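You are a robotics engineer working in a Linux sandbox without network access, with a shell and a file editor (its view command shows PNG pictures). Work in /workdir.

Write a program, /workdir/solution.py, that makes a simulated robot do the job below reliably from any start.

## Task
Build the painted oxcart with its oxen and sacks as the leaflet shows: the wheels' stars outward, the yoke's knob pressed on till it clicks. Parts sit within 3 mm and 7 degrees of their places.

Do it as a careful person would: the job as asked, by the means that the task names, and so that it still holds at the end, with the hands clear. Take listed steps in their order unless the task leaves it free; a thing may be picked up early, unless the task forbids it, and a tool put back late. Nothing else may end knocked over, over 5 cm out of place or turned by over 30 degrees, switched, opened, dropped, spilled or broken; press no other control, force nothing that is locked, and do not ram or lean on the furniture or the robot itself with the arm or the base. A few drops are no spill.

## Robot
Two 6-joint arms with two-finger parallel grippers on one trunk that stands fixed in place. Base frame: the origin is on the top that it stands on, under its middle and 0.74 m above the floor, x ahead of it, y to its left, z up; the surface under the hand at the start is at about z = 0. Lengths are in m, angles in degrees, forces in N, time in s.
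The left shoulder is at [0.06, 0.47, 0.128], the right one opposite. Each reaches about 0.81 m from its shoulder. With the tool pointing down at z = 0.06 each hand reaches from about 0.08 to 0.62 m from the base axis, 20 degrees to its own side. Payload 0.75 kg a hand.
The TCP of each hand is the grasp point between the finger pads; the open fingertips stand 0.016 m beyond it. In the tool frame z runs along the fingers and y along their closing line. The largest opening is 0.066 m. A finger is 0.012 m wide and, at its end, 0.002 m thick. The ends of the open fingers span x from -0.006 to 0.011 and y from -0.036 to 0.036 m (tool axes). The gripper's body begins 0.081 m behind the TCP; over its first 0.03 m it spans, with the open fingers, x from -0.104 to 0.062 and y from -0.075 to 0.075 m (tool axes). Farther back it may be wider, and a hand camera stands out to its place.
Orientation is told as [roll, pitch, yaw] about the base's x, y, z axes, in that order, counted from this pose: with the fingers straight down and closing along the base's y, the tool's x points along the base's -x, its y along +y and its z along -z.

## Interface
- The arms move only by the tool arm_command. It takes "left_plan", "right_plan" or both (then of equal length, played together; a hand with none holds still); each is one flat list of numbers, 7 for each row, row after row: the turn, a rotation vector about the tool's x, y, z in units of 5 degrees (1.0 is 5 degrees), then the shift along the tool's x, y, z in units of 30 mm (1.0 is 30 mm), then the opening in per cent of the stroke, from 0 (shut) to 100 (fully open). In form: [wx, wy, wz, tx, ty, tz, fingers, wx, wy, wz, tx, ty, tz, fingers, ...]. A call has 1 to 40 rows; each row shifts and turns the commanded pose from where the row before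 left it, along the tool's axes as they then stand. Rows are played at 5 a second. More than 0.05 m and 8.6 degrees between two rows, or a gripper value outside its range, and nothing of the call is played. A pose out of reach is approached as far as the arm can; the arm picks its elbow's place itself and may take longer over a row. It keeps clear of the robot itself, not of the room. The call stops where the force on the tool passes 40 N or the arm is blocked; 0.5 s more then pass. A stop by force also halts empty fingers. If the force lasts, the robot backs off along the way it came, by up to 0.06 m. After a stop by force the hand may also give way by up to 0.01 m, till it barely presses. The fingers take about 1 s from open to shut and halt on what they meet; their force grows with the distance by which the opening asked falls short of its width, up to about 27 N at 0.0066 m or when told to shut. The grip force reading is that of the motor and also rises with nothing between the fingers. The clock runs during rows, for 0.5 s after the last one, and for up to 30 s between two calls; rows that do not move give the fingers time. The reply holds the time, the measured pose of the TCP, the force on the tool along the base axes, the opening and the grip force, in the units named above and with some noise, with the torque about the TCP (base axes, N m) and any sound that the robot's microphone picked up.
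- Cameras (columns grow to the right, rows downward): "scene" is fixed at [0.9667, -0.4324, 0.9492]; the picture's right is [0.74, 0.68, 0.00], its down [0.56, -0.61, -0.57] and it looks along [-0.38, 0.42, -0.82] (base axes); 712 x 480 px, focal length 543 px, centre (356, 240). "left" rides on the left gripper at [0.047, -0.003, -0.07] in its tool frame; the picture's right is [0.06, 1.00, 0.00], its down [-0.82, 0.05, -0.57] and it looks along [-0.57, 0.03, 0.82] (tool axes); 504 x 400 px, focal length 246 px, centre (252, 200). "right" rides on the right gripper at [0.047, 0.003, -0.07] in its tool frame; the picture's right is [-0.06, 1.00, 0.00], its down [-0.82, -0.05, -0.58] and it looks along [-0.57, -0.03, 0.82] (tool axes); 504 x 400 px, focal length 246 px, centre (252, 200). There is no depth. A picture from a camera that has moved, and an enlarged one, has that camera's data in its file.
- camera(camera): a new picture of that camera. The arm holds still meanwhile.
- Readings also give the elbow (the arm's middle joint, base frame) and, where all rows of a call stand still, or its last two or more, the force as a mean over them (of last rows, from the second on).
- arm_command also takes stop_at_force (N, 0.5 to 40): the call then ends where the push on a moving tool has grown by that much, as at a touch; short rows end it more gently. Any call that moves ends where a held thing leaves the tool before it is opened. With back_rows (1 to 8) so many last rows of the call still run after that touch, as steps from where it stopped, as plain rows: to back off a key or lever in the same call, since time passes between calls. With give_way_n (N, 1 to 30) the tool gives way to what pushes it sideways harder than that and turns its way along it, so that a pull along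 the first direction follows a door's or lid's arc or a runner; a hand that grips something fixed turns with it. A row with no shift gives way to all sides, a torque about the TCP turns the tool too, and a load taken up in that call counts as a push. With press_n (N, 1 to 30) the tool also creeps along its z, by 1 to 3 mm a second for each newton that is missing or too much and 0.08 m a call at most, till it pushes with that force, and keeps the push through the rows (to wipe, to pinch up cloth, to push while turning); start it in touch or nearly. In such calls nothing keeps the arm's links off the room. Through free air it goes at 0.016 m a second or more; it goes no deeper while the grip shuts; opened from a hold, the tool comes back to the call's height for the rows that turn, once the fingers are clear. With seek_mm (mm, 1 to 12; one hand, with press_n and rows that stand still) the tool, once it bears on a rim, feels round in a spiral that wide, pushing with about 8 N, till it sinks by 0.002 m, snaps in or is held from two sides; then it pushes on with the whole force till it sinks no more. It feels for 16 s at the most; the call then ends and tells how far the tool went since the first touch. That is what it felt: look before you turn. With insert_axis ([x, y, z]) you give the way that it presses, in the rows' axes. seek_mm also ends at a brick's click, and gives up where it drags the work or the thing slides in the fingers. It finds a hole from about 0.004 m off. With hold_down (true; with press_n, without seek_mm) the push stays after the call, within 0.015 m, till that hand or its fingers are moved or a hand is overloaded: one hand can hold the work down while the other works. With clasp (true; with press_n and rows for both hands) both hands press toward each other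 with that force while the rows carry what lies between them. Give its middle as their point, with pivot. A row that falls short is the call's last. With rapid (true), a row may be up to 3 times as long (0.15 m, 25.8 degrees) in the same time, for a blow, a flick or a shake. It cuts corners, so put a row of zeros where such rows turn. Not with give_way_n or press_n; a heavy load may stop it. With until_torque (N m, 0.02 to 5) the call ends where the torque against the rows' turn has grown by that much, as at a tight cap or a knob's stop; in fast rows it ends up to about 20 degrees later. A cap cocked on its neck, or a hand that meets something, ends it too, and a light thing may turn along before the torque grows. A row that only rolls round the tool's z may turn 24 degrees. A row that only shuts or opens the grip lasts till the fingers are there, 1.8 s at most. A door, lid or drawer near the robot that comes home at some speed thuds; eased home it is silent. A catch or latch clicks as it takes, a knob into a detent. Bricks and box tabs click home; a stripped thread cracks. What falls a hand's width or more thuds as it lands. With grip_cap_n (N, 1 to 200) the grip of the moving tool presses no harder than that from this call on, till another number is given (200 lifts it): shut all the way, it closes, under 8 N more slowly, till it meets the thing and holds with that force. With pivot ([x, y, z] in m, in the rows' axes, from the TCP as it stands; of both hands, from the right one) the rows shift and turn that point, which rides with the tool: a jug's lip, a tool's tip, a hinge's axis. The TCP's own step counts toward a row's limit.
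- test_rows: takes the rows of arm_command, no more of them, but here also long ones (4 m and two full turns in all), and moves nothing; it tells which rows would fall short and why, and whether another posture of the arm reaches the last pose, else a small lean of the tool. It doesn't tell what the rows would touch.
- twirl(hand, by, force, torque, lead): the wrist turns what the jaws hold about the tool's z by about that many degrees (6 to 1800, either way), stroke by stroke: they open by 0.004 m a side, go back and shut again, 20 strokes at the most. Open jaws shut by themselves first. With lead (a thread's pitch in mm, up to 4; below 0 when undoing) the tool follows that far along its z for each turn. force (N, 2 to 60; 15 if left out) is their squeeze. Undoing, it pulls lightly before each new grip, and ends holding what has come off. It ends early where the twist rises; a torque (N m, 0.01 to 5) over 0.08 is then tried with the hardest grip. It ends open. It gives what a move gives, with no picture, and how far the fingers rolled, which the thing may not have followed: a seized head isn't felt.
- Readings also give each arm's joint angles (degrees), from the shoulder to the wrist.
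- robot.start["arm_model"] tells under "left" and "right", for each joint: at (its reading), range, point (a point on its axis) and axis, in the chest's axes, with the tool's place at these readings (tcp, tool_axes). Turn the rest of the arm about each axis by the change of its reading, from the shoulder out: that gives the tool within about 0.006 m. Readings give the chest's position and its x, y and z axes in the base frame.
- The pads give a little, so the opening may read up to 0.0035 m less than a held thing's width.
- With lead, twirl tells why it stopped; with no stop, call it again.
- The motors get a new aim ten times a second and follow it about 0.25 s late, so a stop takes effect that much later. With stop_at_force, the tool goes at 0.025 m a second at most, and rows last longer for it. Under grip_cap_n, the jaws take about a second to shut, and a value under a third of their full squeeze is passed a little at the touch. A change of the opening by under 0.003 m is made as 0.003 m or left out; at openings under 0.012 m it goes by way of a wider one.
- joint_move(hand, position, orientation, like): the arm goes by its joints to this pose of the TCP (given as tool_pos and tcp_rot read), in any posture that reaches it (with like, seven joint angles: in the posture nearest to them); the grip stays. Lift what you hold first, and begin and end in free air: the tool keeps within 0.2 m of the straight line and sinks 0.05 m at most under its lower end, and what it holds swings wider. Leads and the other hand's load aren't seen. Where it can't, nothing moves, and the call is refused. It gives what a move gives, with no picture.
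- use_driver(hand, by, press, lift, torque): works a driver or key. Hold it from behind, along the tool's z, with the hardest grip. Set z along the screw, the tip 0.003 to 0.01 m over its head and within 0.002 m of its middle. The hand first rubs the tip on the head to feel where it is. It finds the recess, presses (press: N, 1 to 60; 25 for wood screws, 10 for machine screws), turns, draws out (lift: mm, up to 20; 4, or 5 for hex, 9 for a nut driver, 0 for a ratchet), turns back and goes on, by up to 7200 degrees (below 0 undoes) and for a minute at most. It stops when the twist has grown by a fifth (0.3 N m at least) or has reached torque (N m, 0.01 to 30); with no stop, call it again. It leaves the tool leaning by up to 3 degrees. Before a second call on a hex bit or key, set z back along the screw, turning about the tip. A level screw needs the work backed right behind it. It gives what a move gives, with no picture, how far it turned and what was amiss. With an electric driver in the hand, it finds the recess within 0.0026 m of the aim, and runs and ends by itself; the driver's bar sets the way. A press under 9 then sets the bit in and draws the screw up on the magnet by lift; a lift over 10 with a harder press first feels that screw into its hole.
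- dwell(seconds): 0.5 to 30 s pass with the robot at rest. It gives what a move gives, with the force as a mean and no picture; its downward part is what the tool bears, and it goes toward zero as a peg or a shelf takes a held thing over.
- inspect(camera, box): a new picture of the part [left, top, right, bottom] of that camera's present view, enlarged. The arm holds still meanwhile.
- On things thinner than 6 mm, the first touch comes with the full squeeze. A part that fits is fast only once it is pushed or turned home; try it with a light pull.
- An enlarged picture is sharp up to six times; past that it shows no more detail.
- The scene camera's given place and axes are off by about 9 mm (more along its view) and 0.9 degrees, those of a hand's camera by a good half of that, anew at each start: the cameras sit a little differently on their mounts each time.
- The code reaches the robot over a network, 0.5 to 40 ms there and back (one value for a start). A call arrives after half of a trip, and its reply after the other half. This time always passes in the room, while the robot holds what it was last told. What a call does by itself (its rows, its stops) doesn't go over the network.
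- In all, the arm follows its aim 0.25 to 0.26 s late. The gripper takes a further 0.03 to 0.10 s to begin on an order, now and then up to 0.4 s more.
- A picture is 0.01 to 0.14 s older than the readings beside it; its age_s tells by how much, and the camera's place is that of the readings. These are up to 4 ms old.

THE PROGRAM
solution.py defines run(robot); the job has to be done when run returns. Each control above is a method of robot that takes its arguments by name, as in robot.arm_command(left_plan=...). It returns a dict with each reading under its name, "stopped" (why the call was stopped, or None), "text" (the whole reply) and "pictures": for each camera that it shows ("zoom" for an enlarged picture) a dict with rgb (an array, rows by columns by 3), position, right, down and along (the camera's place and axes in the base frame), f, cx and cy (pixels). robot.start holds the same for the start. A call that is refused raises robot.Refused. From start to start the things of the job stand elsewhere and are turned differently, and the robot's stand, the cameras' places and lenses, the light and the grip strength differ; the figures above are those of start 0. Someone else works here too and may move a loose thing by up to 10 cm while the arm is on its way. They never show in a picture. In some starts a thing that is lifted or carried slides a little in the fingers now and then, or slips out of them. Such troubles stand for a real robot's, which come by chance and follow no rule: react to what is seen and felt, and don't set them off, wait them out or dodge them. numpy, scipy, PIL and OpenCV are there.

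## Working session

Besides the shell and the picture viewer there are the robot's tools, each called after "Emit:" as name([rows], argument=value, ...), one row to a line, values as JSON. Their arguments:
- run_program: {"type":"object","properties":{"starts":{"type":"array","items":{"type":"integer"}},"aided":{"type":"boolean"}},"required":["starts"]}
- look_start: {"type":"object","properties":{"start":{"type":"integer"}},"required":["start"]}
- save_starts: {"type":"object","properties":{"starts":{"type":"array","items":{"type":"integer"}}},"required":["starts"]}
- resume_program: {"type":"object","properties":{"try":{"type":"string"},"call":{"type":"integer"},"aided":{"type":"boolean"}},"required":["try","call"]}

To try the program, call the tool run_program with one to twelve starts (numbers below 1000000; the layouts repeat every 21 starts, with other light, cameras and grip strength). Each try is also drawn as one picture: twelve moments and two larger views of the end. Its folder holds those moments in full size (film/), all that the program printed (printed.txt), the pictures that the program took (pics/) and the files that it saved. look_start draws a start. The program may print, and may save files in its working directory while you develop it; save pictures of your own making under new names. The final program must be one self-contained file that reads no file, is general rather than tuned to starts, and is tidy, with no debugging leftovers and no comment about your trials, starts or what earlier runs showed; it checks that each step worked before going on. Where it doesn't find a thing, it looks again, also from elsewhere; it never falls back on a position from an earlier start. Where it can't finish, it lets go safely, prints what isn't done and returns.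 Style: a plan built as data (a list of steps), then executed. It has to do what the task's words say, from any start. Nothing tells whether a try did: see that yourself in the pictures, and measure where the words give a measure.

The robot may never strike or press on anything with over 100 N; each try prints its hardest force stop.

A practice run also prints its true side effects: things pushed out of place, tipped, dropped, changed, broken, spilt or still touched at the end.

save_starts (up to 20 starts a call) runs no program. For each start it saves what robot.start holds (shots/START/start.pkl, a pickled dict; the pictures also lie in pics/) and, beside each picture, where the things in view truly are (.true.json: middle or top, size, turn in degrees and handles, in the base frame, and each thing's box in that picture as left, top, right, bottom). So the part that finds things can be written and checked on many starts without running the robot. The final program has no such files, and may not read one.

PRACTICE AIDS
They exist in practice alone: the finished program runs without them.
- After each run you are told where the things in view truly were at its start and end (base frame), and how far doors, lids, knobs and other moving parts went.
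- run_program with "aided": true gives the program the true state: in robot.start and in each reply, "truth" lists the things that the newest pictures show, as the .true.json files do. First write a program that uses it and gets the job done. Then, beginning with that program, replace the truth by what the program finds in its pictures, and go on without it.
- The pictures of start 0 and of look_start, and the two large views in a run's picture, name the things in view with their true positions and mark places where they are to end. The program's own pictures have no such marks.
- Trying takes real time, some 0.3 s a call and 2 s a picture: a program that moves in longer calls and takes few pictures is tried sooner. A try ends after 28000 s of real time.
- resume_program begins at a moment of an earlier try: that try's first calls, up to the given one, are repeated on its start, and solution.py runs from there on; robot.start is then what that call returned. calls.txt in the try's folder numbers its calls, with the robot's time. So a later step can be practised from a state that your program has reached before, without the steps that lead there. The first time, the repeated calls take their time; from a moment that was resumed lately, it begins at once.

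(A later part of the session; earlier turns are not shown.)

```bash
cd /workdir; sed -n '1,/^class Pressing/p' src/j_work.py
```

```text
# ---------------------------------------------------------------- carrying out a move

IN_HAND = spread(3, 3, 3, 2, 2, 2)


def offset_from(shop, step, part):
    """How far the part still has to go along the step's way, how far it is beside that, and its angle."""
    goal, way = shop.bed.pose @ step.place, shop.bed.pose[:3, :3] @ step.way
    left = (goal[:3, 3] - part.pose[:3, 3]) @ way
    return left, norm(part.pose[:3, 3] + way * left - goal[:3, 3]), mismatch(part.kind, goal, part.pose)[1]


def on_its_way(shop, step, part):
    """Whether the part is lined up with a deep seat, or already in it."""
    left, aside, angle = offset_from(shop, step, part)
    return step.depth > 8 * MM and left < step.depth + step.lead + 5 * MM and aside < 5 * MM and angle < 15 * DEG


def perched(shop, step, part):
    """Whether the part stands on its seat, if not yet home."""
    left, aside, angle = offset_from(shop, step, part)
    return abs(left) < 6 * MM and aside < 3.5 * MM and angle < 25 * DEG


class Handling:
    """One arm at work on one part."""

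    def __init__(self, shop, move):
        self.shop, self.move, self.arm, self.part, self.step = shop, move, move.arm, move.part, move.step

    def watch(self, doubt):
        """Measure the part together with the tool and the bed."""
        if self.shop.look(self.arm, self.part, doubt).credit(self.part) < 0.3:
            if self.part is not self.arm.held or not self.arm.holds_something():
                self.shop.lose(self.part)
                raise Trouble(f"the {self.part.kind} isn't where it should be")

    def withdraw(self, by, swerve=0.0):
        start = self.arm.tool.pose
        for share, bulge in ((0.2, 0.55), (0.5, 1), (1, 0)):
            self.arm.glide(shifted(start, by * share + swerve * bulge), 5 * MM)

    def close_on(self):
        """Bring the open jaws round the part, correcting by looks on the way, and shut them."""
        arm, part, pick = self.arm, self.part, self.move.pick
        grip = self.move.grip if part.carrier else inv(part.pose) @ pick.tool
        arm.opening = pick.opening
        self.shop.travel(arm, shifted(part.pose @ grip, pick.way_out * STAND_OFF))
        for share in (0.7, 0.4, 0.15, 0):
            if share in (0.7, 0.15):
                self.watch(FREE)
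                distance, angle = gap_between(part.pose @ grip, pick.tool)
                if distance > 0.015 or angle > 15 * DEG:
                    raise Trouble(f"the {part.kind} lies otherwise than it seemed")
            arm.glide(shifted(part.pose @ grip, pick.way_out * STAND_OFF * share), 6 * MM)
            arm.way_out = pick.way_out * STAND_OFF * (1 - share)
        arm.settle(part.pose @ grip)
        miss = carry(inv(arm.tool.pose) @ part.pose @ grip, PINCH) - PINCH
        if norm(miss) > 4.5 * MM:
            raise Trouble(f"the jaws don't get round the {part.kind}")
        arm.grip(0)
        note("grasp miss", miss / MM, "width", arm.width / MM, self.move.width / MM)  # dev
        if not arm.holds_something() or abs(arm.width - self.move.width - 2 * MM) > 10 * MM:
            arm.grip(pick.opening)
            raise Trouble(f"the jaws didn't get hold of the {part.kind}")
        arm.held, part.carrier, part.local = part, arm.tool, shifted(inv(self.move.grip), miss * [1, 0, 1])

    def lift(self):
        """Lift the part clear. If it jams in its rack and the tray comes along, set both down again."""
        shop, arm, part, start = self.shop, self.arm, self.part, self.arm.tool.pose
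        skin, heights = carry(part.pose, part.shape.skin(4 * MM)), LIFT + np.arange(4) * 0.015
        room = clearance(skin + np.multiply.outer(heights, EZ)[:, None], shop.around(part), 5 * MM).min(1)
        foot = skin[skin[:, 2].argmin()]
        trays = {tray: shop.seen_at(tray, foot) for tray in shop.floors[1:]
                 if part.kind in RACKED and floor_height(part.middle, [tray])}
        for height in (0.007, 0.014, 0.023, heights[room.argmax()]):
            arm.glide(shifted(start, EZ * height), 5 * MM)
            note("  lift", (arm.tool.pose - start)[:3, 3] / MM, [round(norm(shop.seen_at(tray, foot) - was) / MM, 1) for tray, was in trays.items()])  # dev
            if any(norm(shop.seen_at(tray, foot) - was) > 5 * MM for tray, was in trays.items()):
                arm.settle(start)
                self.let_go(self.move.pick)
                raise Trouble(f"the {part.kind} jams in its rack")

    def let_go(self, stance, swerve=0.0):
        arm = self.arm
        arm.relax()
        self.part.ride_on(None)
        arm.held, arm.way_out = None, stance.way_out * STAND_OFF
        arm.grip(stance.opening)
        self.withdraw(arm.way_out, swerve)
        arm.way_out = None

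    def take(self):
        arm, part = self.arm, self.part
        self.close_on()
        if not (self.step and on_its_way(self.shop, self.step, part)):
            self.lift()
        arm.way_out = None
        self.watch(FREE)
        note("in hand", twist_between(inv(self.move.grip), part.local) / TWIST_UNITS)  # dev

    def hand_over(self):
        arm, put = self.arm, self.move.put
        self.shop.travel(arm, put.tool)
        arm.settle(put.tool, 3 * MM)
        taking = Handling(self.shop, self.move.receiver)
        taking.close_on()
        arm.held = taking.arm.way_out = None
        arm.grip(put.opening)
        self.withdraw(put.way_out * STAND_OFF)
        self.shop.park(arm)
        taking.watch(FREE)


class Fitting(Handling):
    """Sets a held part in its place."""

    def __init__(self, shop, move):
        super().__init__(shop, move)
        self.goal = Frame(inv(shop.bed.pose) @ move.put.tool @ inv(move.grip), shop.bed)

    @property
    def way(self):
        return self.shop.bed.pose[:3, :3] @ self.step.way

    def aim(self, back, aside=0.0):
        """The tool pose that holds the part this far before its place."""
        tool = shifted(self.goal.pose, aside - self.way * back) @ inv(self.part.local)
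        if self.arm.joints(tool)[1] > LONGEST_SPAN + 4 * MM:
            raise Trouble(f"the {self.part.kind} can't be set in from this grip")
        return tool

    def watch(self, doubt):
        super().watch(doubt)
        if self.arm.held and room_for(self.aim(0)[None], self.arm.width, self.shop.around(self.part))[0] < -3.5 * MM:
            raise Trouble(f"the {self.part.kind} has shifted in the fingers, which would be in the way")

    def to_go(self):
        return (self.goal.pose[:3, 3] - self.part.pose[:3, 3]) @ self.way

    def off_line(self):
        return self.part.pose[:3, 3] + self.way * self.to_go() - self.goal.pose[:3, 3]

    def tilt(self):
        return twist_between(self.goal.pose, self.part.pose)[:3]

    def feed(self, until, snag, aside):
        """Go in by steps till the part is that near or goes no further; line it up well before where it may snag."""
        stalls, pauses = 0, 3
        for _ in range(50):
            left, bearing = self.to_go(), self.way[2] > -0.9 or self.arm.force[2] > 6.5
            if left < until + 0.5 * MM or stalls >= (2 if left < 2.5 * MM else 3 if bearing else 5):
                return
            stride = np.clip(min(abs(left - snag), left) / 2, 2 * MM, 12 * MM if left > snag else 8 * MM)
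            pause = pauses > 0 and MM < left - snag < 5 * MM and norm(self.off_line() - aside) > 0.8 * MM
            back = left - 0.4 * MM if pause else max(left - stride, until - 0.3 * MM) - 1.5 * MM * min(stalls, 2)
            gain = 0.5 if back > self.step.depth else LIFTING_JOINTS * 0.4 * (stalls > 1 and not bearing)
            self.arm.glide(self.aim(back, aside * (left > snag - 3 * MM)), 3 * MM, gain)
            self.arm.way_out = self.way * min(self.to_go() - self.step.depth - self.step.lead, 0)
            stalls, pauses = stalls + 1 if left - self.to_go() < 0.5 * MM and not pause else 0, pauses - pause
            note("  feed", self.to_go() / MM, self.off_line() / MM, self.tilt() / DEG)  # dev

    def insert(self):
        """Feed the part in; where it catches, draw it back and try again a little to one side."""
        arm, part, depth = self.arm, self.part, self.step.depth
        across, (aside, drift), snag = np.linalg.svd(self.way[None])[2][1:], np.zeros((2, 3)), depth
        self.feed(depth + 7 * MM, snag, aside)
        self.watch(IN_HAND)
        for attempt in range(1, 13):
            for until in [depth - 7 * MM] * int(self.to_go() > depth - 5 * MM > 0.025) + [0]:
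                self.feed(until, snag, aside)
                self.watch(IN_HAND)
                dip = np.cross(self.way, self.tilt())
                skew = norm(dip) * part.shape.radius * (depth > 0.03)
                beside = part.kind in SNUG and depth > 0 and norm(self.off_line()) > 5 * MM
                caught = beside or self.to_go() + skew > max(depth - 3.5 * MM, 3 * MM)
                if caught:
                    break
            note("try", attempt, self.to_go() / MM, self.off_line() / MM, self.tilt() / DEG, "in hand", twist_between(inv(self.move.grip), self.part.local) / TWIST_UNITS)  # dev
            if not caught and self.is_home(attempt):
                return
            aside = 0.4 * MM * (attempt - 1) ** 0.5 * np.array([np.cos(2.4 * attempt), np.sin(2.4 * attempt)]) @ across
            if caught and part.kind in PANELS and norm(dip) > 1.5 * DEG:
                drift = drift + 1.1 * MM * unit(dip)
            aside = aside + drift * caught
            snag = depth if caught or depth < 8 * MM or attempt % 3 == 0 else self.to_go()
            back = snag + 6 * MM + skew * caught
            arm.glide(shifted(arm.tool.pose, self.way * (self.to_go() - back)), 3 * MM, 0)
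            arm.glide(self.aim(back, aside), 3 * MM, 0.4 * (back > depth))
        raise Trouble(f"the {part.kind} doesn't go in")

    def is_home(self, attempt):
        """Whether the part may be let go; one that is well in an upright seat drops the last bit by itself."""
        if not self.step.depth:
            return self.step.name == "a free place" or norm(self.off_line()) < (0.8 + 0.2 * attempt) * MM
        if self.part.kind == "wheel":
            return self.to_go() < (0.7 + 0.2 * attempt) * MM
        return self.to_go() < min((2 + 2 * attempt) * MM, max(8 * MM, 0.35 * self.step.depth))

    def set_in(self):
        arm, part, step = self.arm, self.part, self.step
        if not on_its_way(self.shop, step, part) or norm(self.tilt()) > 20 * DEG:
            self.shop.travel(arm, self.aim(step.depth + step.lead))
            self.watch(IN_HAND)
            arm.settle(self.aim(step.depth + step.lead), 2 * MM, 2)
        self.insert()
        self.let_go(self.move.put)
        if part.kind in OXEN + SNUG and step.depth:
            part.pose = nearest_twin(part.kind, self.shop.bed.pose @ step.place, part.pose)
        self.watch(IN_HAND)
        note("left at", twist_between(nearest_twin(part.kind, step.place, self.goal.local), inv(self.shop.bed.pose) @ part.pose) / TWIST_UNITS)  # dev

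    def wedges_stakes(self):
        """Whether the panel has slipped out of a groove and forces its stakes apart."""
        shop, part = self.shop, self.part
        pictures = [shop.shoot(self.arm.hand), shop.shoot("scene", part.middle, part.shape.radius + 0.012)]
        stakes = sorted((body for body in shop.things if body.kind == "stake"),
                        key=lambda body: norm(body.middle - part.middle))[:2]
        trials = [Body("stake", stake.pose) for stake in stakes]
        for stake, trial in zip(stakes, trials):
            loose = {trial: spread(4, 4, 1, 0.7, 0.7, 2)}
            fit(shop.sights(pictures, [trial]), loose, shop.in_sight(stake), (4, 2.5, 1.5))
        upright, seen = (norm(carry(a.pose, 0.05 * EZ) - carry(b.pose, 0.05 * EZ)) for a, b in (stakes, trials))
        if seen - upright > 2 * MM: note("! spread", (seen - upright) / MM)  # dev
        return seen - upright > 3.3 * MM

    def take_out(self):
        self.move = self.move._replace(pick=self.move.put._replace(tool=self.part.pose @ self.move.grip))
        self.close_on()
        self.withdraw(-self.way * (self.step.depth + self.step.lead))
        self.arm.way_out = None
        self.watch(FREE)


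class Stabling(Fitting):
    """Sets a held ox in its tight, shallow pocket."""

    def insert(self):
        """Let the lowest corner of the base in, then slide it into the pocket's corner."""
        entry, depth, no_offset = self.goal.local, self.step.depth, np.zeros(3)
        toward = np.sign(entry[:3, 2]) * [1, 1, 0]
        for turn, wider in ((0, 0), (0, 1.5), (1.5, 1), (-1.5, 1)):
            start = self.goal.local = nudged(entry, np.r_[EZ * turn * DEG, -toward * wider * MM])
            self.feed(depth + 7 * MM, depth, no_offset)
            self.watch(IN_HAND)
            self.feed(2.2 * MM, depth, no_offset)
            for slide in (2, 4, 5.5 + wider):
                self.goal.local = shifted(start, toward * slide * MM)
                self.arm.glide(self.aim(2.2 * MM), 3 * MM, 0)
                note("  slide", self.to_go() / MM, self.off_line() / MM, self.tilt() / DEG, self.arm.force)  # dev
            self.feed(0.5 * MM, depth, no_offset)
            self.watch(IN_HAND)
            from_seat = inv(self.shop.bed.pose @ self.step.place) @ self.part.pose
            lowest = carry(from_seat, self.part.shape.points)[:, 2].min()
            note("try", turn, lowest / MM, self.off_line() / MM, self.tilt() / DEG, "in hand", twist_between(inv(self.move.grip), self.part.local) / TWIST_UNITS, toward)  # dev
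            if lowest < 3.3 * MM:
                return
            self.withdraw(EZ * 0.012)
        raise Trouble(f"the {self.part.kind} doesn't go in")

    def let_go(self, stance):
        """An ox that stays on the rim leans outward and topples at a touch, so the fingers swerve that way."""
        outward = self.shop.bed.pose[:3, 1] * np.sign(self.step.place[1, 3])
        super().let_go(stance, outward * (0.33 - stance.way_out @ outward) * STAND_OFF / 2)


class Pressing(Handling):
```

```bash
cd /workdir; W=150 ./G 47 138 1980 3500 'TROUBLE|confirmed|lost|STEP|spot white ox [a-z]* 0.[2-9]' | head -60; cat src/e_find.py
```

```text
[1980 1894] TROUBLE no white ox is to be seen
[2095 2158] spot white ox left 0.27
[2155 2307] spot white ox left 0.42
[2161 2354] confirmed white ox [ -18.55 0.18 -109.2 0.04]
[2161 2354] ! lost white ox
[2185 2360] TROUBLE no white ox is to be seen
[2360 2822] spot white ox left 0.23
[2385 2859] TROUBLE no white ox is to be seen
[2410 2918] spot white ox left 0.22
[2545 3263] spot white ox right 0.21
[2585 3342] TROUBLE no white ox is to be seen
[2785 3813] TROUBLE no white ox is to be seen
[2825 3919] spot white ox right 0.2
[2900 4108] spot white ox left 0.2
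[2960 4266] spot white ox left 0.31
[2985 4315] TROUBLE no white ox is to be seen
[3160 4780] spot white ox left 0.2
[3185 4824] TROUBLE no white ox is to be seen
[3345 5307] spot white ox right 0.23
[3385 5402] TROUBLE no white ox is to be seen
[3395 5402] TROUBLE no white ox is to be seen
[3405 5402] TROUBLE no white ox is to be seen
[3415 5402] TROUBLE no white ox is to be seen
[3425 5402] TROUBLE no white ox is to be seen
[3435 5402] TROUBLE no white ox is to be seen
[3445 5402] TROUBLE no white ox is to be seen
[3455 5402] TROUBLE no white ox is to be seen
[3465 5402] TROUBLE no white ox is to be seen


# ---------------------------------------------------------------- finding things

TABLE = np.array([[0.24, -0.62], [0.78, 0.66]])


def shrunk(picture, scale):
    size = np.maximum((picture.size * min(scale, 1)).round().astype(int), 8)
    scale = size / picture.size
    cx, cy = (picture.centre + 0.5) * scale
    rgb = cv2.resize(picture.rgb, tuple(size.tolist()), interpolation=cv2.INTER_AREA)
    return Picture({"rgb": rgb, "f": picture.f * scale.mean(), "cx": cx, "cy": cy}, picture.eye)


def drawn(picture, bodies, low, high):
    """The paints and depths that the bodies would show in this part of the picture."""
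    grid = np.stack(np.meshgrid(np.arange(low[0], high[0]), np.arange(low[1], high[1])), -1)
    depth, _, paint, _ = picture.cast(grid.reshape(-1, 2), bodies)
    return paint.reshape(grid.shape[:2]), depth.reshape(grid.shape[:2])


def claimed(known, paint):
    """Where the things that are already known may account for this paint."""
    return ndimage.binary_dilation(np.isin(known, [paint, "pattern", "star", "page", "finger", "robot"]))


class Evidence:
    """For each pixel of a shrunk picture, how much it speaks for each paint of a body."""

    def __init__(self, picture, body, others, pixels=24):
        depth = picture.project(body.middle)[1]
        self.body, self.picture = body, shrunk(picture, pixels * depth / (picture.f * body.shape.radius))
        known, known_depth = drawn(self.picture, others, (0, 0), self.picture.size)
        self.hidden = known_depth < depth - body.shape.radius / 2
        feature, self.maps = features(self.picture.rgb), {}
        for paint in set(body.shape.paints) & set(PAINTS) - {"hole"}:
            like = likeness(feature, paint)
            weight = np.log((like + 0.1) / (max(like.mean(), 0.2) + 0.1))
            weight = np.where(claimed(known, paint), np.minimum(weight, 0), weight) * ~self.hidden
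            self.maps[paint] = weight.astype(np.float32)

    def best_shift(self, place, span):
        """Slide the body's image by up to span pixels: summed evidence, its mean and the shift."""
        trial = Body(self.body.kind, place)
        corners = self.picture.project(carry(place, trial.shape.points))[0]
        corners = np.clip(corners, -span - 2, self.picture.size + span + 2)
        low, high = np.floor(corners.min(0)).astype(int), np.ceil(corners.max(0)).astype(int) + 1
        paints = drawn(self.picture, [trial], low, high)[0]
        window = np.float32([[1, 0, span - low[0]], [0, 1, span - low[1]]])
        size = tuple((high - low + 2 * span).tolist())
        total = sum(cv2.matchTemplate(cv2.warpAffine(weight, window, size), np.float32(paints == paint), cv2.TM_CCORR)
                    for paint, weight in self.maps.items())
        _, score, _, at = cv2.minMaxLoc(total)
        free = cv2.warpAffine(np.float32(~self.hidden), window, size)[at[1]:, at[0]:][:len(paints), :paints.shape[1]]
        return score, score / (5 + (np.isin(paints, list(self.maps)) * free).sum()), np.array(at) - span

    def slide(self, place, span):
        """The pose slid level to where its image fits best, and the evidence for it."""
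        score, _, shift = self.best_shift(place, span)
        middle, origin = carry(place, self.body.shape.middle), self.picture.eye.pose[:3, 3]
        ray = self.picture.rays(self.picture.project(middle)[0] + shift)
        return score, shifted(place, origin + ray * (middle[2] - origin[2]) / ray[2] - middle)


def floor_height(points, floors):
    """Height of the table, tray, plate or deck under each point."""
    height = np.zeros(np.shape(points)[:-1])
    for body in floors:
        local = carry(inv(body.pose), points)[..., :2]
        for low, high in zip(body.shape.lows, body.shape.highs):
            if (high - low)[:2].min() > 0.08:
                over = ((local > low[:2]) & (local < high[:2])).all(-1) & (points[..., 2] > high[2])
                height = np.maximum(height, over * high[2])
    return height


def rest_rotations(kind, step):
    """Each way that a kind of thing may lie, at each heading that looks different."""
    for number, down in enumerate(KINDS[kind].rests):
        lying = Rotation.align_vectors([-EZ], [unit(down)])[0].as_matrix()
        fold = KINDS[kind].fold if abs(down[2]) == 1 else 1
        for yaw in np.arange(0, 360 / fold, step) if fold else [0]:
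            yield number, rot(EZ * yaw * DEG) @ lying


def resting_on_ray(shape, rotation, origin, ray, floors):
    """The pose of a thing that lies on some floor with its middle on this ray."""
    half = (rotation @ shape.middle)[2] - (shape.points @ rotation[2]).min()
    for level in (DECK_TOP, PLATE_TOP, FELT_TOP, 0):
        middle = origin + ray * (level * MM + half - origin[2]) / ray[2]
        if floor_height(middle, floors) > (level - 1) * MM:
            break
    return pose(middle - rotation @ shape.middle, rotation)


def commonness(rgb, region):
    """For each pixel, how many pixels of the region have nearly its colour."""
    light = np.log(rgb + 16.0)
    tone = np.stack([light[..., 1] / 0.15, (light[..., 0] - light[..., 1]) / 0.06 + 48,
                     (light[..., 1] - light[..., 2]) / 0.08 + 48], -1).astype(int) @ [10000, 100, 1]
    return np.bincount(tone[region], minlength=tone.max() + 1)[tone]


def likely_spots(picture, body, others, count):
    """Points over the table where patches of the body's telling paint are left unexplained."""
    paint, origin = KINDS[body.kind].paint, picture.eye.pose[:3, 3]
    known = drawn(picture, others, (0, 0), picture.size)[0]
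    rays = picture.rays(np.stack(np.meshgrid(*map(np.arange, picture.size)), -1))
    height = min(body.shape.middle[2], 0.04) + FELT_TOP * MM
    depth = (height - origin[2]) / np.minimum(rays[..., 2], -0.05)
    spots = origin + rays * depth[..., None]
    inside = ((spots[..., :2] > TABLE[0]) & (spots[..., :2] < TABLE[1])).all(-1)
    if not inside.any():
        return
    size = min(body.shape.radius, 0.12) * picture.f / np.median(depth[inside])
    like = likeness(features(picture.rgb), paint) * (inside & ~claimed(known, paint))
    like = like / (1 + commonness(picture.rgb, inside) / size ** 2)
    like = cv2.GaussianBlur(np.float32(like), None, max(size / 4, 1.0))
    for _ in range(count):
        _, peak, _, at = cv2.minMaxLoc(like)
        if peak < 0.04:
            return
        yield spots[at[1], at[0]]
        cv2.circle(like, at, int(size) + 3, 0, -1)


def in_plain_view(picture, body, others):
    """1 if most of the body's outline shows, down to 0 if it is all hidden."""
    showing, whole = (outline(picture, body, bodies) for bodies in (others, []))
    return min(1, len(showing[0]) / (0.6 * len(whole[0]) + 1)) if whole else 0


def identify(pictures, body, spot, others, floors, propped=False):
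    """Try each way that the body may lie near a spot; returns how well the best fits the pictures, and its pose.

    A body that is propped up by something may be turned any way at all.
    """
    picture, origin, turns = pictures[0], pictures[0].eye.pose[:3, 3], list(rest_rotations(body.kind, 12))
    if propped:
        turns += [(None, turn) for turn in Rotation.random(1500, random_state=0).as_matrix()]
    trials = [(rest, resting_on_ray(body.shape, turn, origin, spot - origin, floors)) for rest, turn in turns]
    trial = Body(body.kind, trials[0][1])
    evidence = Evidence(picture, trial, others)
    ranked = sorted(((*evidence.slide(place, 26), rest) for rest, place in trials), key=lambda t: -t[0])
    chosen, results = [], [(0.0, 0.0, None)]
    for score, place, rest in ranked:
        rivals = [other for other, other_rest in chosen if other_rest == rest]
        if score > 0.6 * ranked[0][0] > 0 and len(rivals) < 4 and all(
                mismatch(body.kind, place, other)[1] > 40 * DEG for other in rivals):
            chosen.append((place, rest))
    reach = np.clip(body.shape.radius / MM / 8, 2, 16)
    for place, _ in chosen[:8]:
        place = evidence.slide(place, 4)[1]
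        trial.pose = resting_on_ray(body.shape, place[:3, :3], origin, carry(place, body.shape.middle) - origin, floors)
        lean, sights = 6 if floors else 1, [(each, trial) for each in pictures]
        loose = {trial: spread(lean, lean, 15, 20, 20, 3)}
        for scale in (1, 0.7, 0.4):
            result = fit(sights, loose, others, (reach * scale, reach * scale * 0.6))
        agree = result.share([trial]) * in_plain_view(picture, trial, others)
        score, mean, _ = evidence.best_shift(trial.pose, 0)
        results.append((score * agree, agree * min(mean, 0.8) / 0.8, trial.pose))
    return max(results, key=lambda t: t[0])[1:]
```

```bash
cd /workdir; sed -n '/def lose/,$p' src/h_shop.py
```

```text
    def lose(self, part):
        note("! lost", part.kind)  # dev
        for arm in self.arms.values():
            arm.held = None if arm.held is part else arm.held
        part.ride_on(None)
        self.things.remove(part)
        self.lost.append(part)
        self.false_finds.append((part.kind, part.middle))

    def missing(self, part, picture):
        """Whether a picture that should show the part doesn't."""
        trial = Body(part.kind, part.pose)
        agreeing, expected = fit([(picture, trial)], {trial: FREE}, self.in_sight(part), (4, 2)).count([trial])
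        return agreeing < (0.3 * expected - 3 if part.carrier is None else 0.2 * expected - 6)

    def follow_fixtures(self):
        """Find the bed, the trays and the leaflet anew; returns a picture of each."""
        fixtures = (*self.floors, self.leaflet)
        pictures = [self.overview(body) for body in fixtures]
        for body, picture in zip(fixtures, pictures):
            if not self.track(body, picture):
                self.park(*self.arms.values())
                if not self.track(body, self.overview(body)):
                    self.track(self.find_fixture(body, self.shoot("scene"), body.middle), self.overview(body))
        return pictures

    def review(self):
        """Check that everything still stands where it is thought to, and look for what doesn't."""
        pictures, count = self.follow_fixtures(), len(self.lost)
        for part in [body for body in self.things if KINDS[body.kind].holds and body.carrier in (None, self.bed)]:
            showing = [picture for picture in pictures if picture.shows(picture.project(part.middle)[0], 20)]
            if all(self.missing(part, picture) for picture in showing):
                if self.missing(part, self.shoot("scene", part.middle, 1.3 * part.shape.radius)):
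                    self.lose(part)
        if len(self.lost) > count:
            self.search()

    # -- measuring

    @staticmethod
    def sights(pictures, bodies):
        return [(picture, body) for picture in pictures for body in bodies if picture.may_show(body)]

    def mount_camera(self, arm):
        """Measure how the hand's camera sits by the fingers' outlines."""
        sights = []
        for opening in (0.014, 0.036, STROKE):
            arm.grip(opening)
            picture = self.shoot(arm.hand)
            sights += [(picture, Body(finger.kind, finger.local, arm.tool)) for finger in arm.fingers]
        given, tries = arm.eye.local, []
        for ahead in (0, -10 * MM, 10 * MM):
            arm.eye.local = given @ pose(ahead * EZ)
            result = fit(sights, {arm.eye: spread(0.4, 0.4, 0.4, 8, 8, 8)}, [], (8, 6, 4, 3, 2, 1, 0.6))
            tries.append((result.share([finger for _, finger in sights]), arm.eye.local))
        arm.eye.local = max(tries, key=lambda t: t[0])[1]
        note("mount", arm.hand, max(t[0] for t in tries), arm.eye.local[:3, 3] / MM)  # dev

    def overview(self, floor):
        return self.shoot("scene", floor.middle, 0.75 * floor.shape.radius)

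    def track(self, floor, picture):
        """Follow the bed, a tray or the leaflet if it has slid a little; returns whether it was seen."""
        believed, tries = floor.pose, []
        for reaches in ((3, 2, 1), (12, 8, 5, 3, 2, 1), (28, 20, 12, 8, 5, 3, 2, 1)):
            floor.pose = believed
            result = fit([(picture, floor)], {floor: ON_TABLE}, self.in_sight(), reaches)
            tries.append((result.share([floor]), floor.pose))
            if tries[-1][0] > (0.85 if floor is self.leaflet else 0.7):
                break
        share, floor.pose = max(tries, key=lambda t: t[0])
        if len(tries) > 1: note("track", floor.kind, np.array([t[0] for t in tries]), twist_between(believed, floor.pose)[2:5] / TWIST_UNITS[2:5])  # dev
        return share > 0.42

    def seen_at(self, tray, point):
        """Where a new picture shows this point of a tray, which may have been tipped."""
        trial = Body(tray.kind, tray.pose)
        fit([(self.overview(tray), trial)], {trial: spread(2, 2, 1, 2, 2, 6)}, self.in_sight(tray), (12, 8, 5, 3, 1.5))
        return carry(trial.pose @ inv(tray.pose), point)

    def look(self, arm, part=None, doubt=FREE):
        """Measure the tool, the bed and a part together, from the hand's camera and the scene camera."""
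        floor = min(self.floors, key=lambda body: norm(body.middle - carry(arm.eye.pose, 0.1 * EZ)))
        pictures = [self.overview(floor), self.shoot(arm.hand)]
        if part:
            cameras = ("scene", arm.hand) if part.shape.radius < 0.04 else ("scene",)
            pictures += [self.shoot(camera, part.middle, part.shape.radius + 0.012) for camera in cameras]
        if not self.track(floor, pictures[0]):
            raise Trouble(f"the {floor.kind} has been moved")
        loose = {arm.tool: arm.expect(), **dict.fromkeys(self.floors, spread(0.01, 0.01, 0.3, 1, 1, 0.01))}
        marks = [body for body in self.around(part)
                 if body in self.floors or body.carrier is self.bed and body.kind in SNUG]
        if np.trace(loose[arm.tool][:3, :3]) > (2.5 * DEG) ** 2:
            self.get_bearings(arm, pictures[1], loose[arm.tool])
        reach = max(4, 2.5 * np.sqrt(np.diag(loose[arm.tool]) @ [0.02, 0.02, 0.02, 1, 1, 1]) / MM)
        sights = self.sights(pictures, marks) + self.sights(pictures[::2], arm.fingers)
        if part:
            sights, loose[part], before = sights + self.sights(pictures, [part]), doubt, part.local
        result = fit(sights, loose, self.in_sight(), [r for r in (14, 9, 6, 4, 2.5, 1.5, 0.8) if r <= reach])
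        if part:
            slipped = part is arm.held and np.dot(mismatch(part.kind, before, part.local), (1, 0.02)) > 1.5 * MM
            if slipped or min(result.credit(part, eye) for eye in (arm.eye, self.scene)) < 0.7:
                self.catch_up(arm, part, pictures, Frame(before, part.carrier).pose)
                result = fit(sights, loose, self.in_sight(), (1.5, 0.8))
            if part.kind == "sack":
                self.steady(part, before if part is arm.held else pose())
            part.local = nearest_twin(part.kind, part.local, before)
        show(self, arm, pictures, marks, [part] if part else [], result)  # dev
        if result.share(marks + [part], arm.eye) > 0.3:
            arm.learn(result.covariance[arm.tool])
        arm.tool.pose = arm.tool_at(arm.q)
        return result

    def steady(self, sack, attitude):
        """The cart's shade hides how a sack leans: keep its middle as seen, and its attitude as given."""
        foot, middle = carry(inv(self.bed.pose) @ sack.pose, [5 * MM * EZ]), sack.shape.middle
        if SHAPES["shade"].clearance(foot, MM)[0] < 0 and mismatch("sack", attitude, sack.local)[1] < 8 * DEG:
            sack.local = shifted(attitude, carry(sack.local, middle) - carry(attitude, middle))

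    def catch_up(self, arm, part, pictures, before):
        """Choose between a part that has stayed, one that was followed, and one that has turned or slid farther."""
        pivot = arm.tool.pose @ pose(PINCH) if part is arm.held else pose(part.middle, rot(EX * np.pi / 2))
        changes = [pose(rotation=rot(EY * angle * DEG)) for angle in (0, 12, -12, 26, -26, 45, -45, 70, -70, 180)]
        changes += [pose(8 * MM * s * axis) for s in BOTH for axis in (EX, EZ)]
        tries = []
        for part.pose in [before, part.pose] + [pivot @ change @ inv(pivot) @ before for change in changes]:
            reaches = (7, 4, 2.5, 1.5) if len(tries) > 1 else (1.5, 1.5)
            result = fit(self.sights(pictures, [part]), {part: spread(6, 6, 6, 5, 5, 5)}, self.in_sight(), reaches)
            head_start = (0.15 * result.count([part])[0] + 10 - min(result.merit(part), 0)) * max(1 - len(tries) / 2, 0)
            turned = min(mismatch(part.kind, before, part.pose)[1] / DEG, 40)
            tries.append((result.merit(part) + head_start - 0.6 * turned, part.pose))
        note("catch up", np.array([t[0] for t in tries]).round())  # dev
        part.pose = max(tries, key=lambda t: t[0])[1]

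    def get_bearings(self, arm, picture, doubt):
        """Bring a tool that may be degrees off roughly in line with its camera's picture."""
        believed, axes, tries = arm.tool.pose, arm.eye.pose[:3, :2], []
        marks = [body for body in self.things if body.kind != "leaflet"]
        for turn in itertools.product((0, -4, 4), repeat=2):
            arm.tool.pose = nudged(believed, np.r_[axes @ turn * DEG, 0, 0, 0])
            result = fit(self.sights([picture], marks), {arm.tool: doubt}, self.in_sight(), (20, 14, 9, 6, 3))
            tries.append((result.share(marks), arm.tool.pose))
            if tries[-1][0] > 0.55:
                break
        note("bearings", np.array([t[0] for t in tries]))  # dev
        arm.tool.pose = max(tries, key=lambda t: t[0])[1]

    def view(self, arm, point, distance=0.2, choice=0):
        """Carry the hand's camera to where it sees the point; choice 0 is the easiest place and 1 the hardest."""
        tools = viewpoints(arm, point, distance, self.things)
        if len(tools):
            self.park(self.other(arm))
            arm.opening = STROKE
            self.travel(arm, tools[int(choice * (len(tools) - 1))])
        return len(tools) > 0

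    def calibrate(self, arm):
        """Learn the arm's errors from looks at its tray and at the bed."""
        tray = next(body for body in self.floors if body.kind.startswith(arm.hand))
        deck = carry(self.bed.pose, np.array([AXLE_X, 0, DECK_TOP]) * MM)
        racks = carry(tray.pose, [0.05, -0.03 * SIDE[arm.hand], 0.06])
        stops = ((racks, 0.24, 0), (deck, 0.2, 0), (racks, 0.2, 0.3), (deck, 0.16, 0.3), (deck, 0.16, 0.6))
        for number, (point, distance, choice) in enumerate(stops):
            seen = self.view(arm, point, distance, choice)
            if number == 0:
                self.mount_camera(arm)
            if seen:
                try:
                    self.look(arm)
                except Trouble:
                    self.review()

    def prepare(self):
        for arm in self.arms.values():
            arm.glide(shifted(arm.tool.pose, EZ * max(0.0, 0.31 - arm.tool.pose[2, 3])), 0.03, 0)
            self.park(arm)
        self.survey()
        for arm in self.arms.values():
            self.calibrate(arm)
        self.review()
        self.homes = {body: body.pose for body in (*self.floors, self.leaflet)}
        self.lost += [Body(kind, pose()) for kind in LOOSE_KINDS]
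        self.search()
```

```bash
cd /workdir; sed -n '1,/def lose/p' src/h_shop.py | sed -n '/def confirm\|def spot/,$p' | head -130; cat tmp/r8.py; ls tmp/t1[5-9].py; tail -30 runs/047_start138/trace.txt | cut -c1-200 | head -5; grep -n "def show" -A14 src/x_dev.py
```

```text
    def spot(self, body, camera, whole, spots=None):
        """Look closely where the body may be; returns how sure the best find is, and its pose."""
        others, best, propped = self.in_sight(body), (0.0, None), body in self.lost and self.vain_searches > 0
        for place in spots or likely_spots(whole, body, others, 5):
            pictures = [self.shoot(name, place, 1.6 * body.shape.radius) for name in dict.fromkeys((camera, "scene"))]
            quality, found = identify(pictures, body, place, others, self.floors, propped)
            quality *= (0.6 if camera == "scene" else 0.8) ** sum(
                kind == body.kind and norm(place - middle) < 0.015 + body.shape.radius / 2
                for kind, middle in self.false_finds)
            best = max(best, (quality, found), key=lambda find: find[0])
            if best[0] > 0.55:
                break
        note("spot", body.kind, camera, round(best[0], 2))  # dev
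        return best

    def find_fixture(self, body, whole, near):
        spots = [spot for spot in likely_spots(whole, body, self.in_sight(body), 4) if norm(spot - near) < 0.25]
        quality, place = self.spot(body, "scene", whole, [near, *spots])
        if quality < 0.1:
            raise Trouble(f"the {body.kind} isn't to be seen")
        body.pose = flat_pose(*place[:2, 3], 0, yaw_of(place))
        self.things = self.around(body) + [body]
        fit([(whole, body)], {body: ON_TABLE}, self.in_sight(), (20, 12, 8, 5))
        return body

    def survey(self):
        """Find the bed, the trays and all parts, and set the scene camera right by them."""
        self.things, self.floors, self.lost, whole = [], [], [], self.shoot("scene")
        camera = {self.scene: spread(0.7, 0.7, 0.7, 10, 10, 10)}
        centre = self.find_fixture(self.bed, whole, np.r_[TABLE.mean(0), 0.05]).pose[:3, 3]
        fit([(whole, self.bed)], {self.bed: ON_TABLE, **camera}, self.in_sight(), (15, 10, 6, 4))
        full = [self.find_fixture(Body(f"full {hand} tray"), whole, centre + [0, 0.3 * side, 0.05])
                for hand, side in SIDE.items()]
        loose = {**dict.fromkeys(self.things, ON_TABLE), **camera}
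        fit(self.sights([whole], self.things), loose, self.in_sight(), (15, 10, 6, 4))
        trays = [Body(hand + " tray", tray.pose) for hand, tray in zip(SIDE, full)]
        racked = [Body(kind, place, tray) for side, tray in zip(SIDE.values(), trays)
                  for kind, place in racked_parts(-side)]
        self.floors, self.things = [self.bed, *trays], [self.bed, *trays, *racked]
        loose = {**dict.fromkeys(self.floors, ON_TABLE), **camera}
        pictures = [self.shoot("scene", body.middle, 0.8 * body.shape.radius) for body in self.floors]
        fit(self.sights(pictures, self.things), loose, self.in_sight(), (12, 8, 5, 3, 2, 1))
        for part in racked:
            part.ride_on(None)
        self.find_fixture(self.leaflet, whole, centre + [-0.33, 0, 0.135])
        self.follow_fixtures()

    def regain(self, part, place):
        part.pose = place
        self.lost.remove(part)
        self.things.append(part)

    def seek_lost(self, camera):
        whole, found = self.shoot(camera), []
        for part in list(self.lost):
            quality, place = self.spot(part, camera, whole)
            if quality > (0.22 if camera == "scene" else 0.33):
                self.regain(part, place)
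                found.append(part)
        for part in sorted(found, key=lambda part: part.middle[1]):
            self.confirm(part)

    def confirm(self, part, *guesses):
        """Check a find from a second side; it may turn out to lie otherwise, or not to be there."""
        for arm in sorted(self.arms.values(), key=lambda arm: norm(arm.shoulder - part.middle)):
            if not arm.held and self.view(arm, part.middle, 0.17 + part.shape.radius):
                break
        else:
            return
        self.look(arm)
        pictures = [self.shoot(camera, part.middle, 1.6 * part.shape.radius) for camera in (arm.hand, "scene")]
        tries = []
        for place in (part.pose, *guesses, identify(pictures, part, part.middle, self.in_sight(part), self.floors)[1]):
            if place is not None:
                part.pose = place
                result = fit(self.sights(pictures, [part]), {part: FREE}, self.in_sight(), (6, 4, 2.5, 1.5))
                tries.append((result.merit(part), result.share([part], arm.eye), part.pose))
        note("confirmed", part.kind, np.array([t[:2] for t in tries]).ravel())  # dev
        part.pose = max(tries, key=lambda t: t[0])[2]
        if max(t[1] for t in tries) < (0.5 if part.kind in ("linchpin", "knob") else 0.22):
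            self.lose(part)

    def search(self):
        """Look for the lost parts in the seats they were at, from above, and with the hands' cameras all round."""
        self.follow_fixtures()
        for part, step in itertools.product(list(self.lost), PLAN):
            last, seat = part.pose, self.bed.pose @ step.place
            if part in self.lost and part.kind == step.kind and gap_between(last, seat)[0] < step.depth + 0.012:
                self.regain(part, seat)
                self.confirm(part, last)
        if self.lost:
            self.park(*self.arms.values())
            self.seek_lost("scene")
        last_seen = [part.middle[:2] for part in self.lost if part.middle[0] > TABLE[0, 0]]
        stops = [(arm, spot) for spot in last_seen for arm in self.arms.values()]
        stops += [(arm, (x, y * SIDE[hand])) for x, y in SEARCH_SPOTS for hand, arm in self.arms.items()]
        for arm, spot in stops:
            if self.lost and not arm.held and self.view(arm, np.r_[spot, 0.02], 0.3, self.vain_searches % 4 / 6):
                self.look(arm)
                self.seek_lost(arm.hand)
        self.vain_searches = self.vain_searches + 1 if self.lost else 0

    def lose(self, part):
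def run(robot):
    import traceback
    robot=Spy(robot);shop,arm,P,marks,parts,tr=load('/workdir/runs/041_start113/look145.pkl');shop.robot=robot;shop.vain_searches=0
    for a in shop.arms.values():a.robot=robot
    b=object.__new__(Builder);b.shop=shop;b.planner=Planner(shop);b.arms=list(shop.arms.values());b.pushes=Counter()
    b.placed={s.name:t for s in PLAN for t in shop.things if t.carrier is shop.bed and t.kind==s.kind and gap_between(t.local,s.place)[0]<.01}
    shop.lose(parts[0]);b.troubled=True;step=b.open_steps()[0];DEV['troubles']=13
    try:print(b.keep_at(step.name,b.advance,step))
    except Exception:print(traceback.format_exc()[-600:])
tmp/t15.py
tmp/t16.py
tmp/t17.py
3131 left [269.92 520.5  327.  ] [ 15.92 -24.53   5.03  -1.12 104.73   0.83] w 0.0659 0.0 F [1.7, 1.2, -5.9] b [-0.05 -0.12  0.62  0.07 -0.29  0.21]  
3132 right [ 439.23 -501.1   237.78] [   6.03   -8.9    12.95  -19.81   64.48 -129.21] w 0.0659 0.1 F [-0.3, 0.0, 5.4] b [-0.2   0.12  0.57  0.16 -0.31  0.  ]  
3146 right [ 264.99 -541.53  325.88] [-15.41 -25.15   5.65  -0.19 104.52  -0.27] w 0.0659 0.1 F [1.4, 0.5, -7.6] b [-0.2   0.15  0.47  0.18 -0.27  0.01]  
3147 left [235.62 157.74 209.81] [-59.99  -2.55   6.84   3.29  82.74 -41.33] w 0.0659 0.0 F [-0.6, 2.5, 2.7] b [-0.05 -0.12  0.62  0.07 -0.29  0.21]  
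3161 left [268.3  522.16 327.57] [ 15.5  -24.71   5.04  -0.05 104.88   0.61] w 0.0659 0.0 F [2.8, -0.2, -5.2] b [-0.07 -0.17  0.67 -0.01 -0.24  0.14]  
59:def show(shop,arm,pictures,marks,parts,result):
60-    DEV['n']+=1
61-    note(f"look{DEV['n']}",arm.hand,'dtool',twist_between(arm.tool_at(arm.q),arm.tool.pose)/TWIST_UNITS,'share',result.share(marks,arm.eye),result.share(marks,shop.scene),*[f"{p.kind} {result.share([p],arm.eye):.2f}/{result.share([p],shop.scene):.2f}" for p in parts])
62-    dump(f"look{DEV['n']:03d}",shop,arm,pictures,marks,parts,DEV['truth'])
63-def resumed(robot,f):
64-    robot=Spy(robot);shop,b=load(f);shop.robot=robot
65-    for a in shop.arms.values():a.robot=robot
66-    return shop,b
```

```bash
cd /workdir; sed -n 1785,1822p runs/047_start138/calls.txt | awk '{print $1,$NF}' | tr '\n' ';'; cat tmp/vp.py; cat tmp/t17.py; ./py tmp/vp.py 47 138 1790 1791 1795 1796 1810 1811
```

```text
1785 arm_command;1786 camera;1787 inspect;1788 inspect;1789 inspect;1790 inspect;1791 inspect;1792 arm_command;1793 inspect;1794 camera;1795 camera;1796 inspect;1797 inspect;1798 inspect;1799 inspect;1800 inspect;1801 inspect;1802 inspect;1803 inspect;1804 inspect;1805 inspect;1806 arm_command;1807 arm_command;1808 inspect;1809 camera;1810 camera;1811 inspect;1812 inspect;1813 inspect;1814 inspect;1815 inspect;1816 inspect;1817 inspect;1818 inspect;1819 inspect;1820 inspect;1821 arm_command;1822 arm_command;from L import *
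run=R(sys.argv[1],sys.argv[2]);o=[]
for c in sys.argv[3:]:
    p=picfile(run,int(c));im=(255*(np.asarray(p['rgb'])/255.)**.7).astype(np.uint8);im=cv2.resize(im,(int(im.shape[1]*300/im.shape[0]),300),interpolation=cv2.INTER_AREA);cv2.putText(im,c,(3,16),0,.6,(255,255,0),2);o.append(im)
cv2.imwrite('tmp/m1.png',np.hstack(o)[:,:,::-1])
from L import *
for k in (317,131,127):
    shop,arm,P,marks,parts,tr=load(f'runs/038_start45/look{k}.pkl');s=parts[0]
    print(s.pose[:3,2],s.middle/MM,[b.kind for b in shop.in_sight()][-1]);shop.steady(s,s.local if arm.held else pose());print(s.pose[:3,2],s.middle/MM)
shop,b=load('runs/038_start55/at543.pkl');P=b.planner;s=b.open_steps()[0]
m=P.next_move(s,P.parts_for(b.open_steps()));print(m.cost,m.step and m.step.name)
f=Fitting(shop,m);q=m.arm.path_through([f.aim(s.depth+s.lead)])[0]
print(len(route(m.arm,q,shop.around(m.part)+shop.other(m.arm).bodies)))
for f in sorted(glob.glob('runs/038_start25/at19*.pkl')):
    shop,b=load(f);print(f,[s.name for s in b.open_steps()],[carry(inv(shop.bed.pose),p.middle)/MM for p in b.planner.parts_for(b.open_steps())])
```

View /workdir/tmp/m1.png

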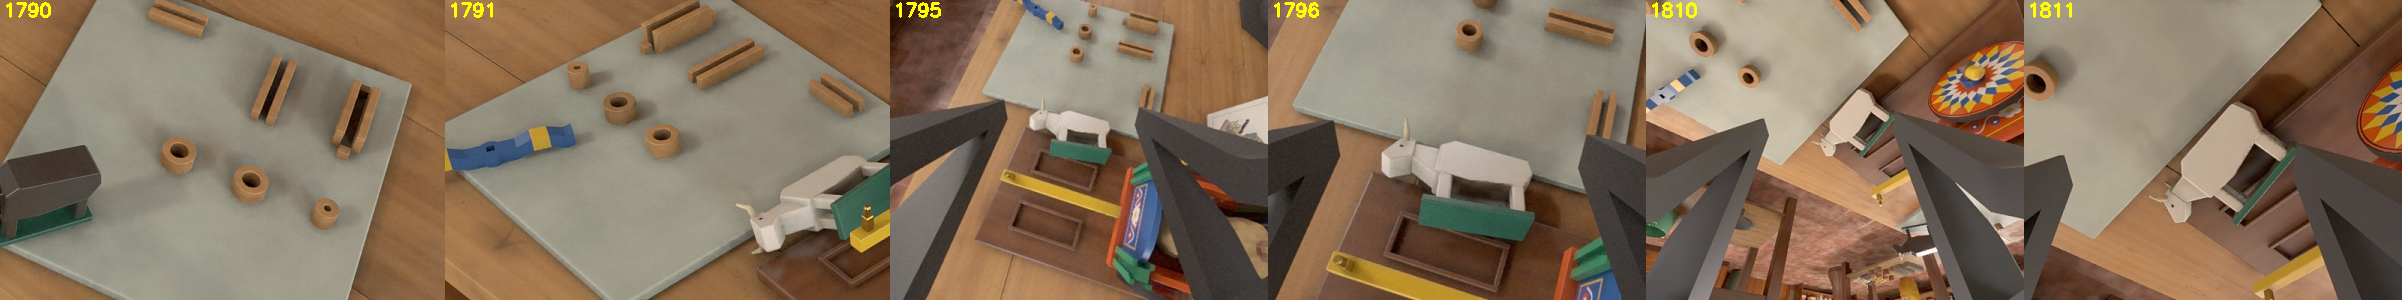

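```bash
cd /workdir; sed -n '1,/^def outline/p' src/d_see.py; grep -n "def shoot" -A22 src/h_shop.py
```

```text
# ---------------------------------------------------------------- pictures

def camera_pose(shot):
    axes = np.stack([shot["right"], shot["down"], shot["along"]], 1)
    return pose(shot["position"], Rotation.from_matrix(axes).as_matrix())


class Picture:
    def __init__(self, shot, eye):
        self.rgb, self.eye, self.f = np.asarray(shot["rgb"]), eye, shot["f"]
        self.centre = np.array([shot["cx"], shot["cy"]]) - 0.5
        self.size = np.array(self.rgb.shape[1::-1])

    def project(self, points):
        local = carry(inv(self.eye.pose), points)
        return self.centre + self.f * local[..., :2] / np.maximum(local[..., 2:], 1e-3), local[..., 2]

    def rays(self, pixels):
        flat = (np.asarray(pixels, float) - self.centre) / self.f
        return np.concatenate([flat, np.ones_like(flat[..., :1])], -1) @ self.eye.pose[:3, :3].T

    def shows(self, pixels, margin=0):
        return ((pixels >= margin) & (pixels <= self.size - 1 - margin)).all(-1)

    def may_show(self, body):
        pixel, depth = self.project(body.middle)
        return depth > 0.01 and self.shows(pixel, -body.shape.radius * self.f / depth)

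    def colours(self, pixels):
        grid = np.ascontiguousarray(pixels, np.float32).reshape(len(pixels), -1, 2)
        got = cv2.remap(self.rgb, grid, None, cv2.INTER_LINEAR, borderMode=cv2.BORDER_REPLICATE)
        return got.reshape(*np.shape(pixels)[:-1], 3).astype(np.float32)

    def cast(self, pixels, bodies):
        """Depth, body number, paint and normal of what the model expects at these pixels."""
        rays = self.rays(pixels)
        depth, which = np.full(len(rays), np.inf), np.full(len(rays), -1)
        paint, normal = np.full(len(rays), "", "U8"), np.zeros((len(rays), 3))
        origin, ways = self.eye.pose[:3, 3], unit(rays)
        for number, body in enumerate(bodies):
            to, r = body.middle - origin, body.pose[:3, :3]
            rows = np.flatnonzero(to @ to - (ways @ to) ** 2 < body.shape.radius ** 2)
            if len(rows) and norm(to) > 0.03:
                d, piece, n = body.shape.cast(carry(inv(body.pose), origin), rays[rows] @ r)
                hit = d < depth[rows]
                rows = rows[hit]
                depth[rows], which[rows], normal[rows] = d[hit], number, n[hit] @ r.T
                paint[rows] = body.shape.paints[piece[hit]]
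        return depth, which, paint, normal


def outline(picture, body, bodies, count=260):
47:    def shoot(self, camera, centre=None, radius=None):
48-        """A new picture: the whole view, or enlarged round a point."""
49-        view = self.views[camera]
50-        if centre is None:
51-            return Picture(self.robot.camera(camera=camera)["pictures"][camera], view.eye)
52-        pixel, depth = view.project(centre)
53-        half = view.size / 2 * np.clip(2 * radius * view.f / max(depth, 0.02) / view.size[1], 1 / 6, 0.9)
54-        pixel = np.clip(pixel, half + 0.01, view.size - half - 0.01)
55-        reply = self.robot.inspect(camera=camera, box=np.r_[pixel - half, pixel + half].tolist())
56-        return Picture(reply["pictures"]["zoom"], view.eye)
57-
58-    # -- getting about
59-
60-    def go(self, arm, q, gain):
61-        arm.follow(route(arm, q, self.around(arm.held) + self.other(arm).bodies), gain)
62-        distance, angle = gap_between(arm.tool.pose, arm.tool_at(q))
63-        if distance > 0.012 or angle > 3 * DEG: note("! journey miss", distance / MM, angle / DEG, (arm.q - q) / DEG, arm.bias / DEG)  # dev
64-        if distance > 0.025 or angle > 6 * DEG:
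65-            arm.start_afresh()
66-            raise Trouble(f"the {arm.hand} arm didn't get where it was sent")
67-
68-    def travel(self, arm, tool):
69-        if not self.other(arm).held:
```

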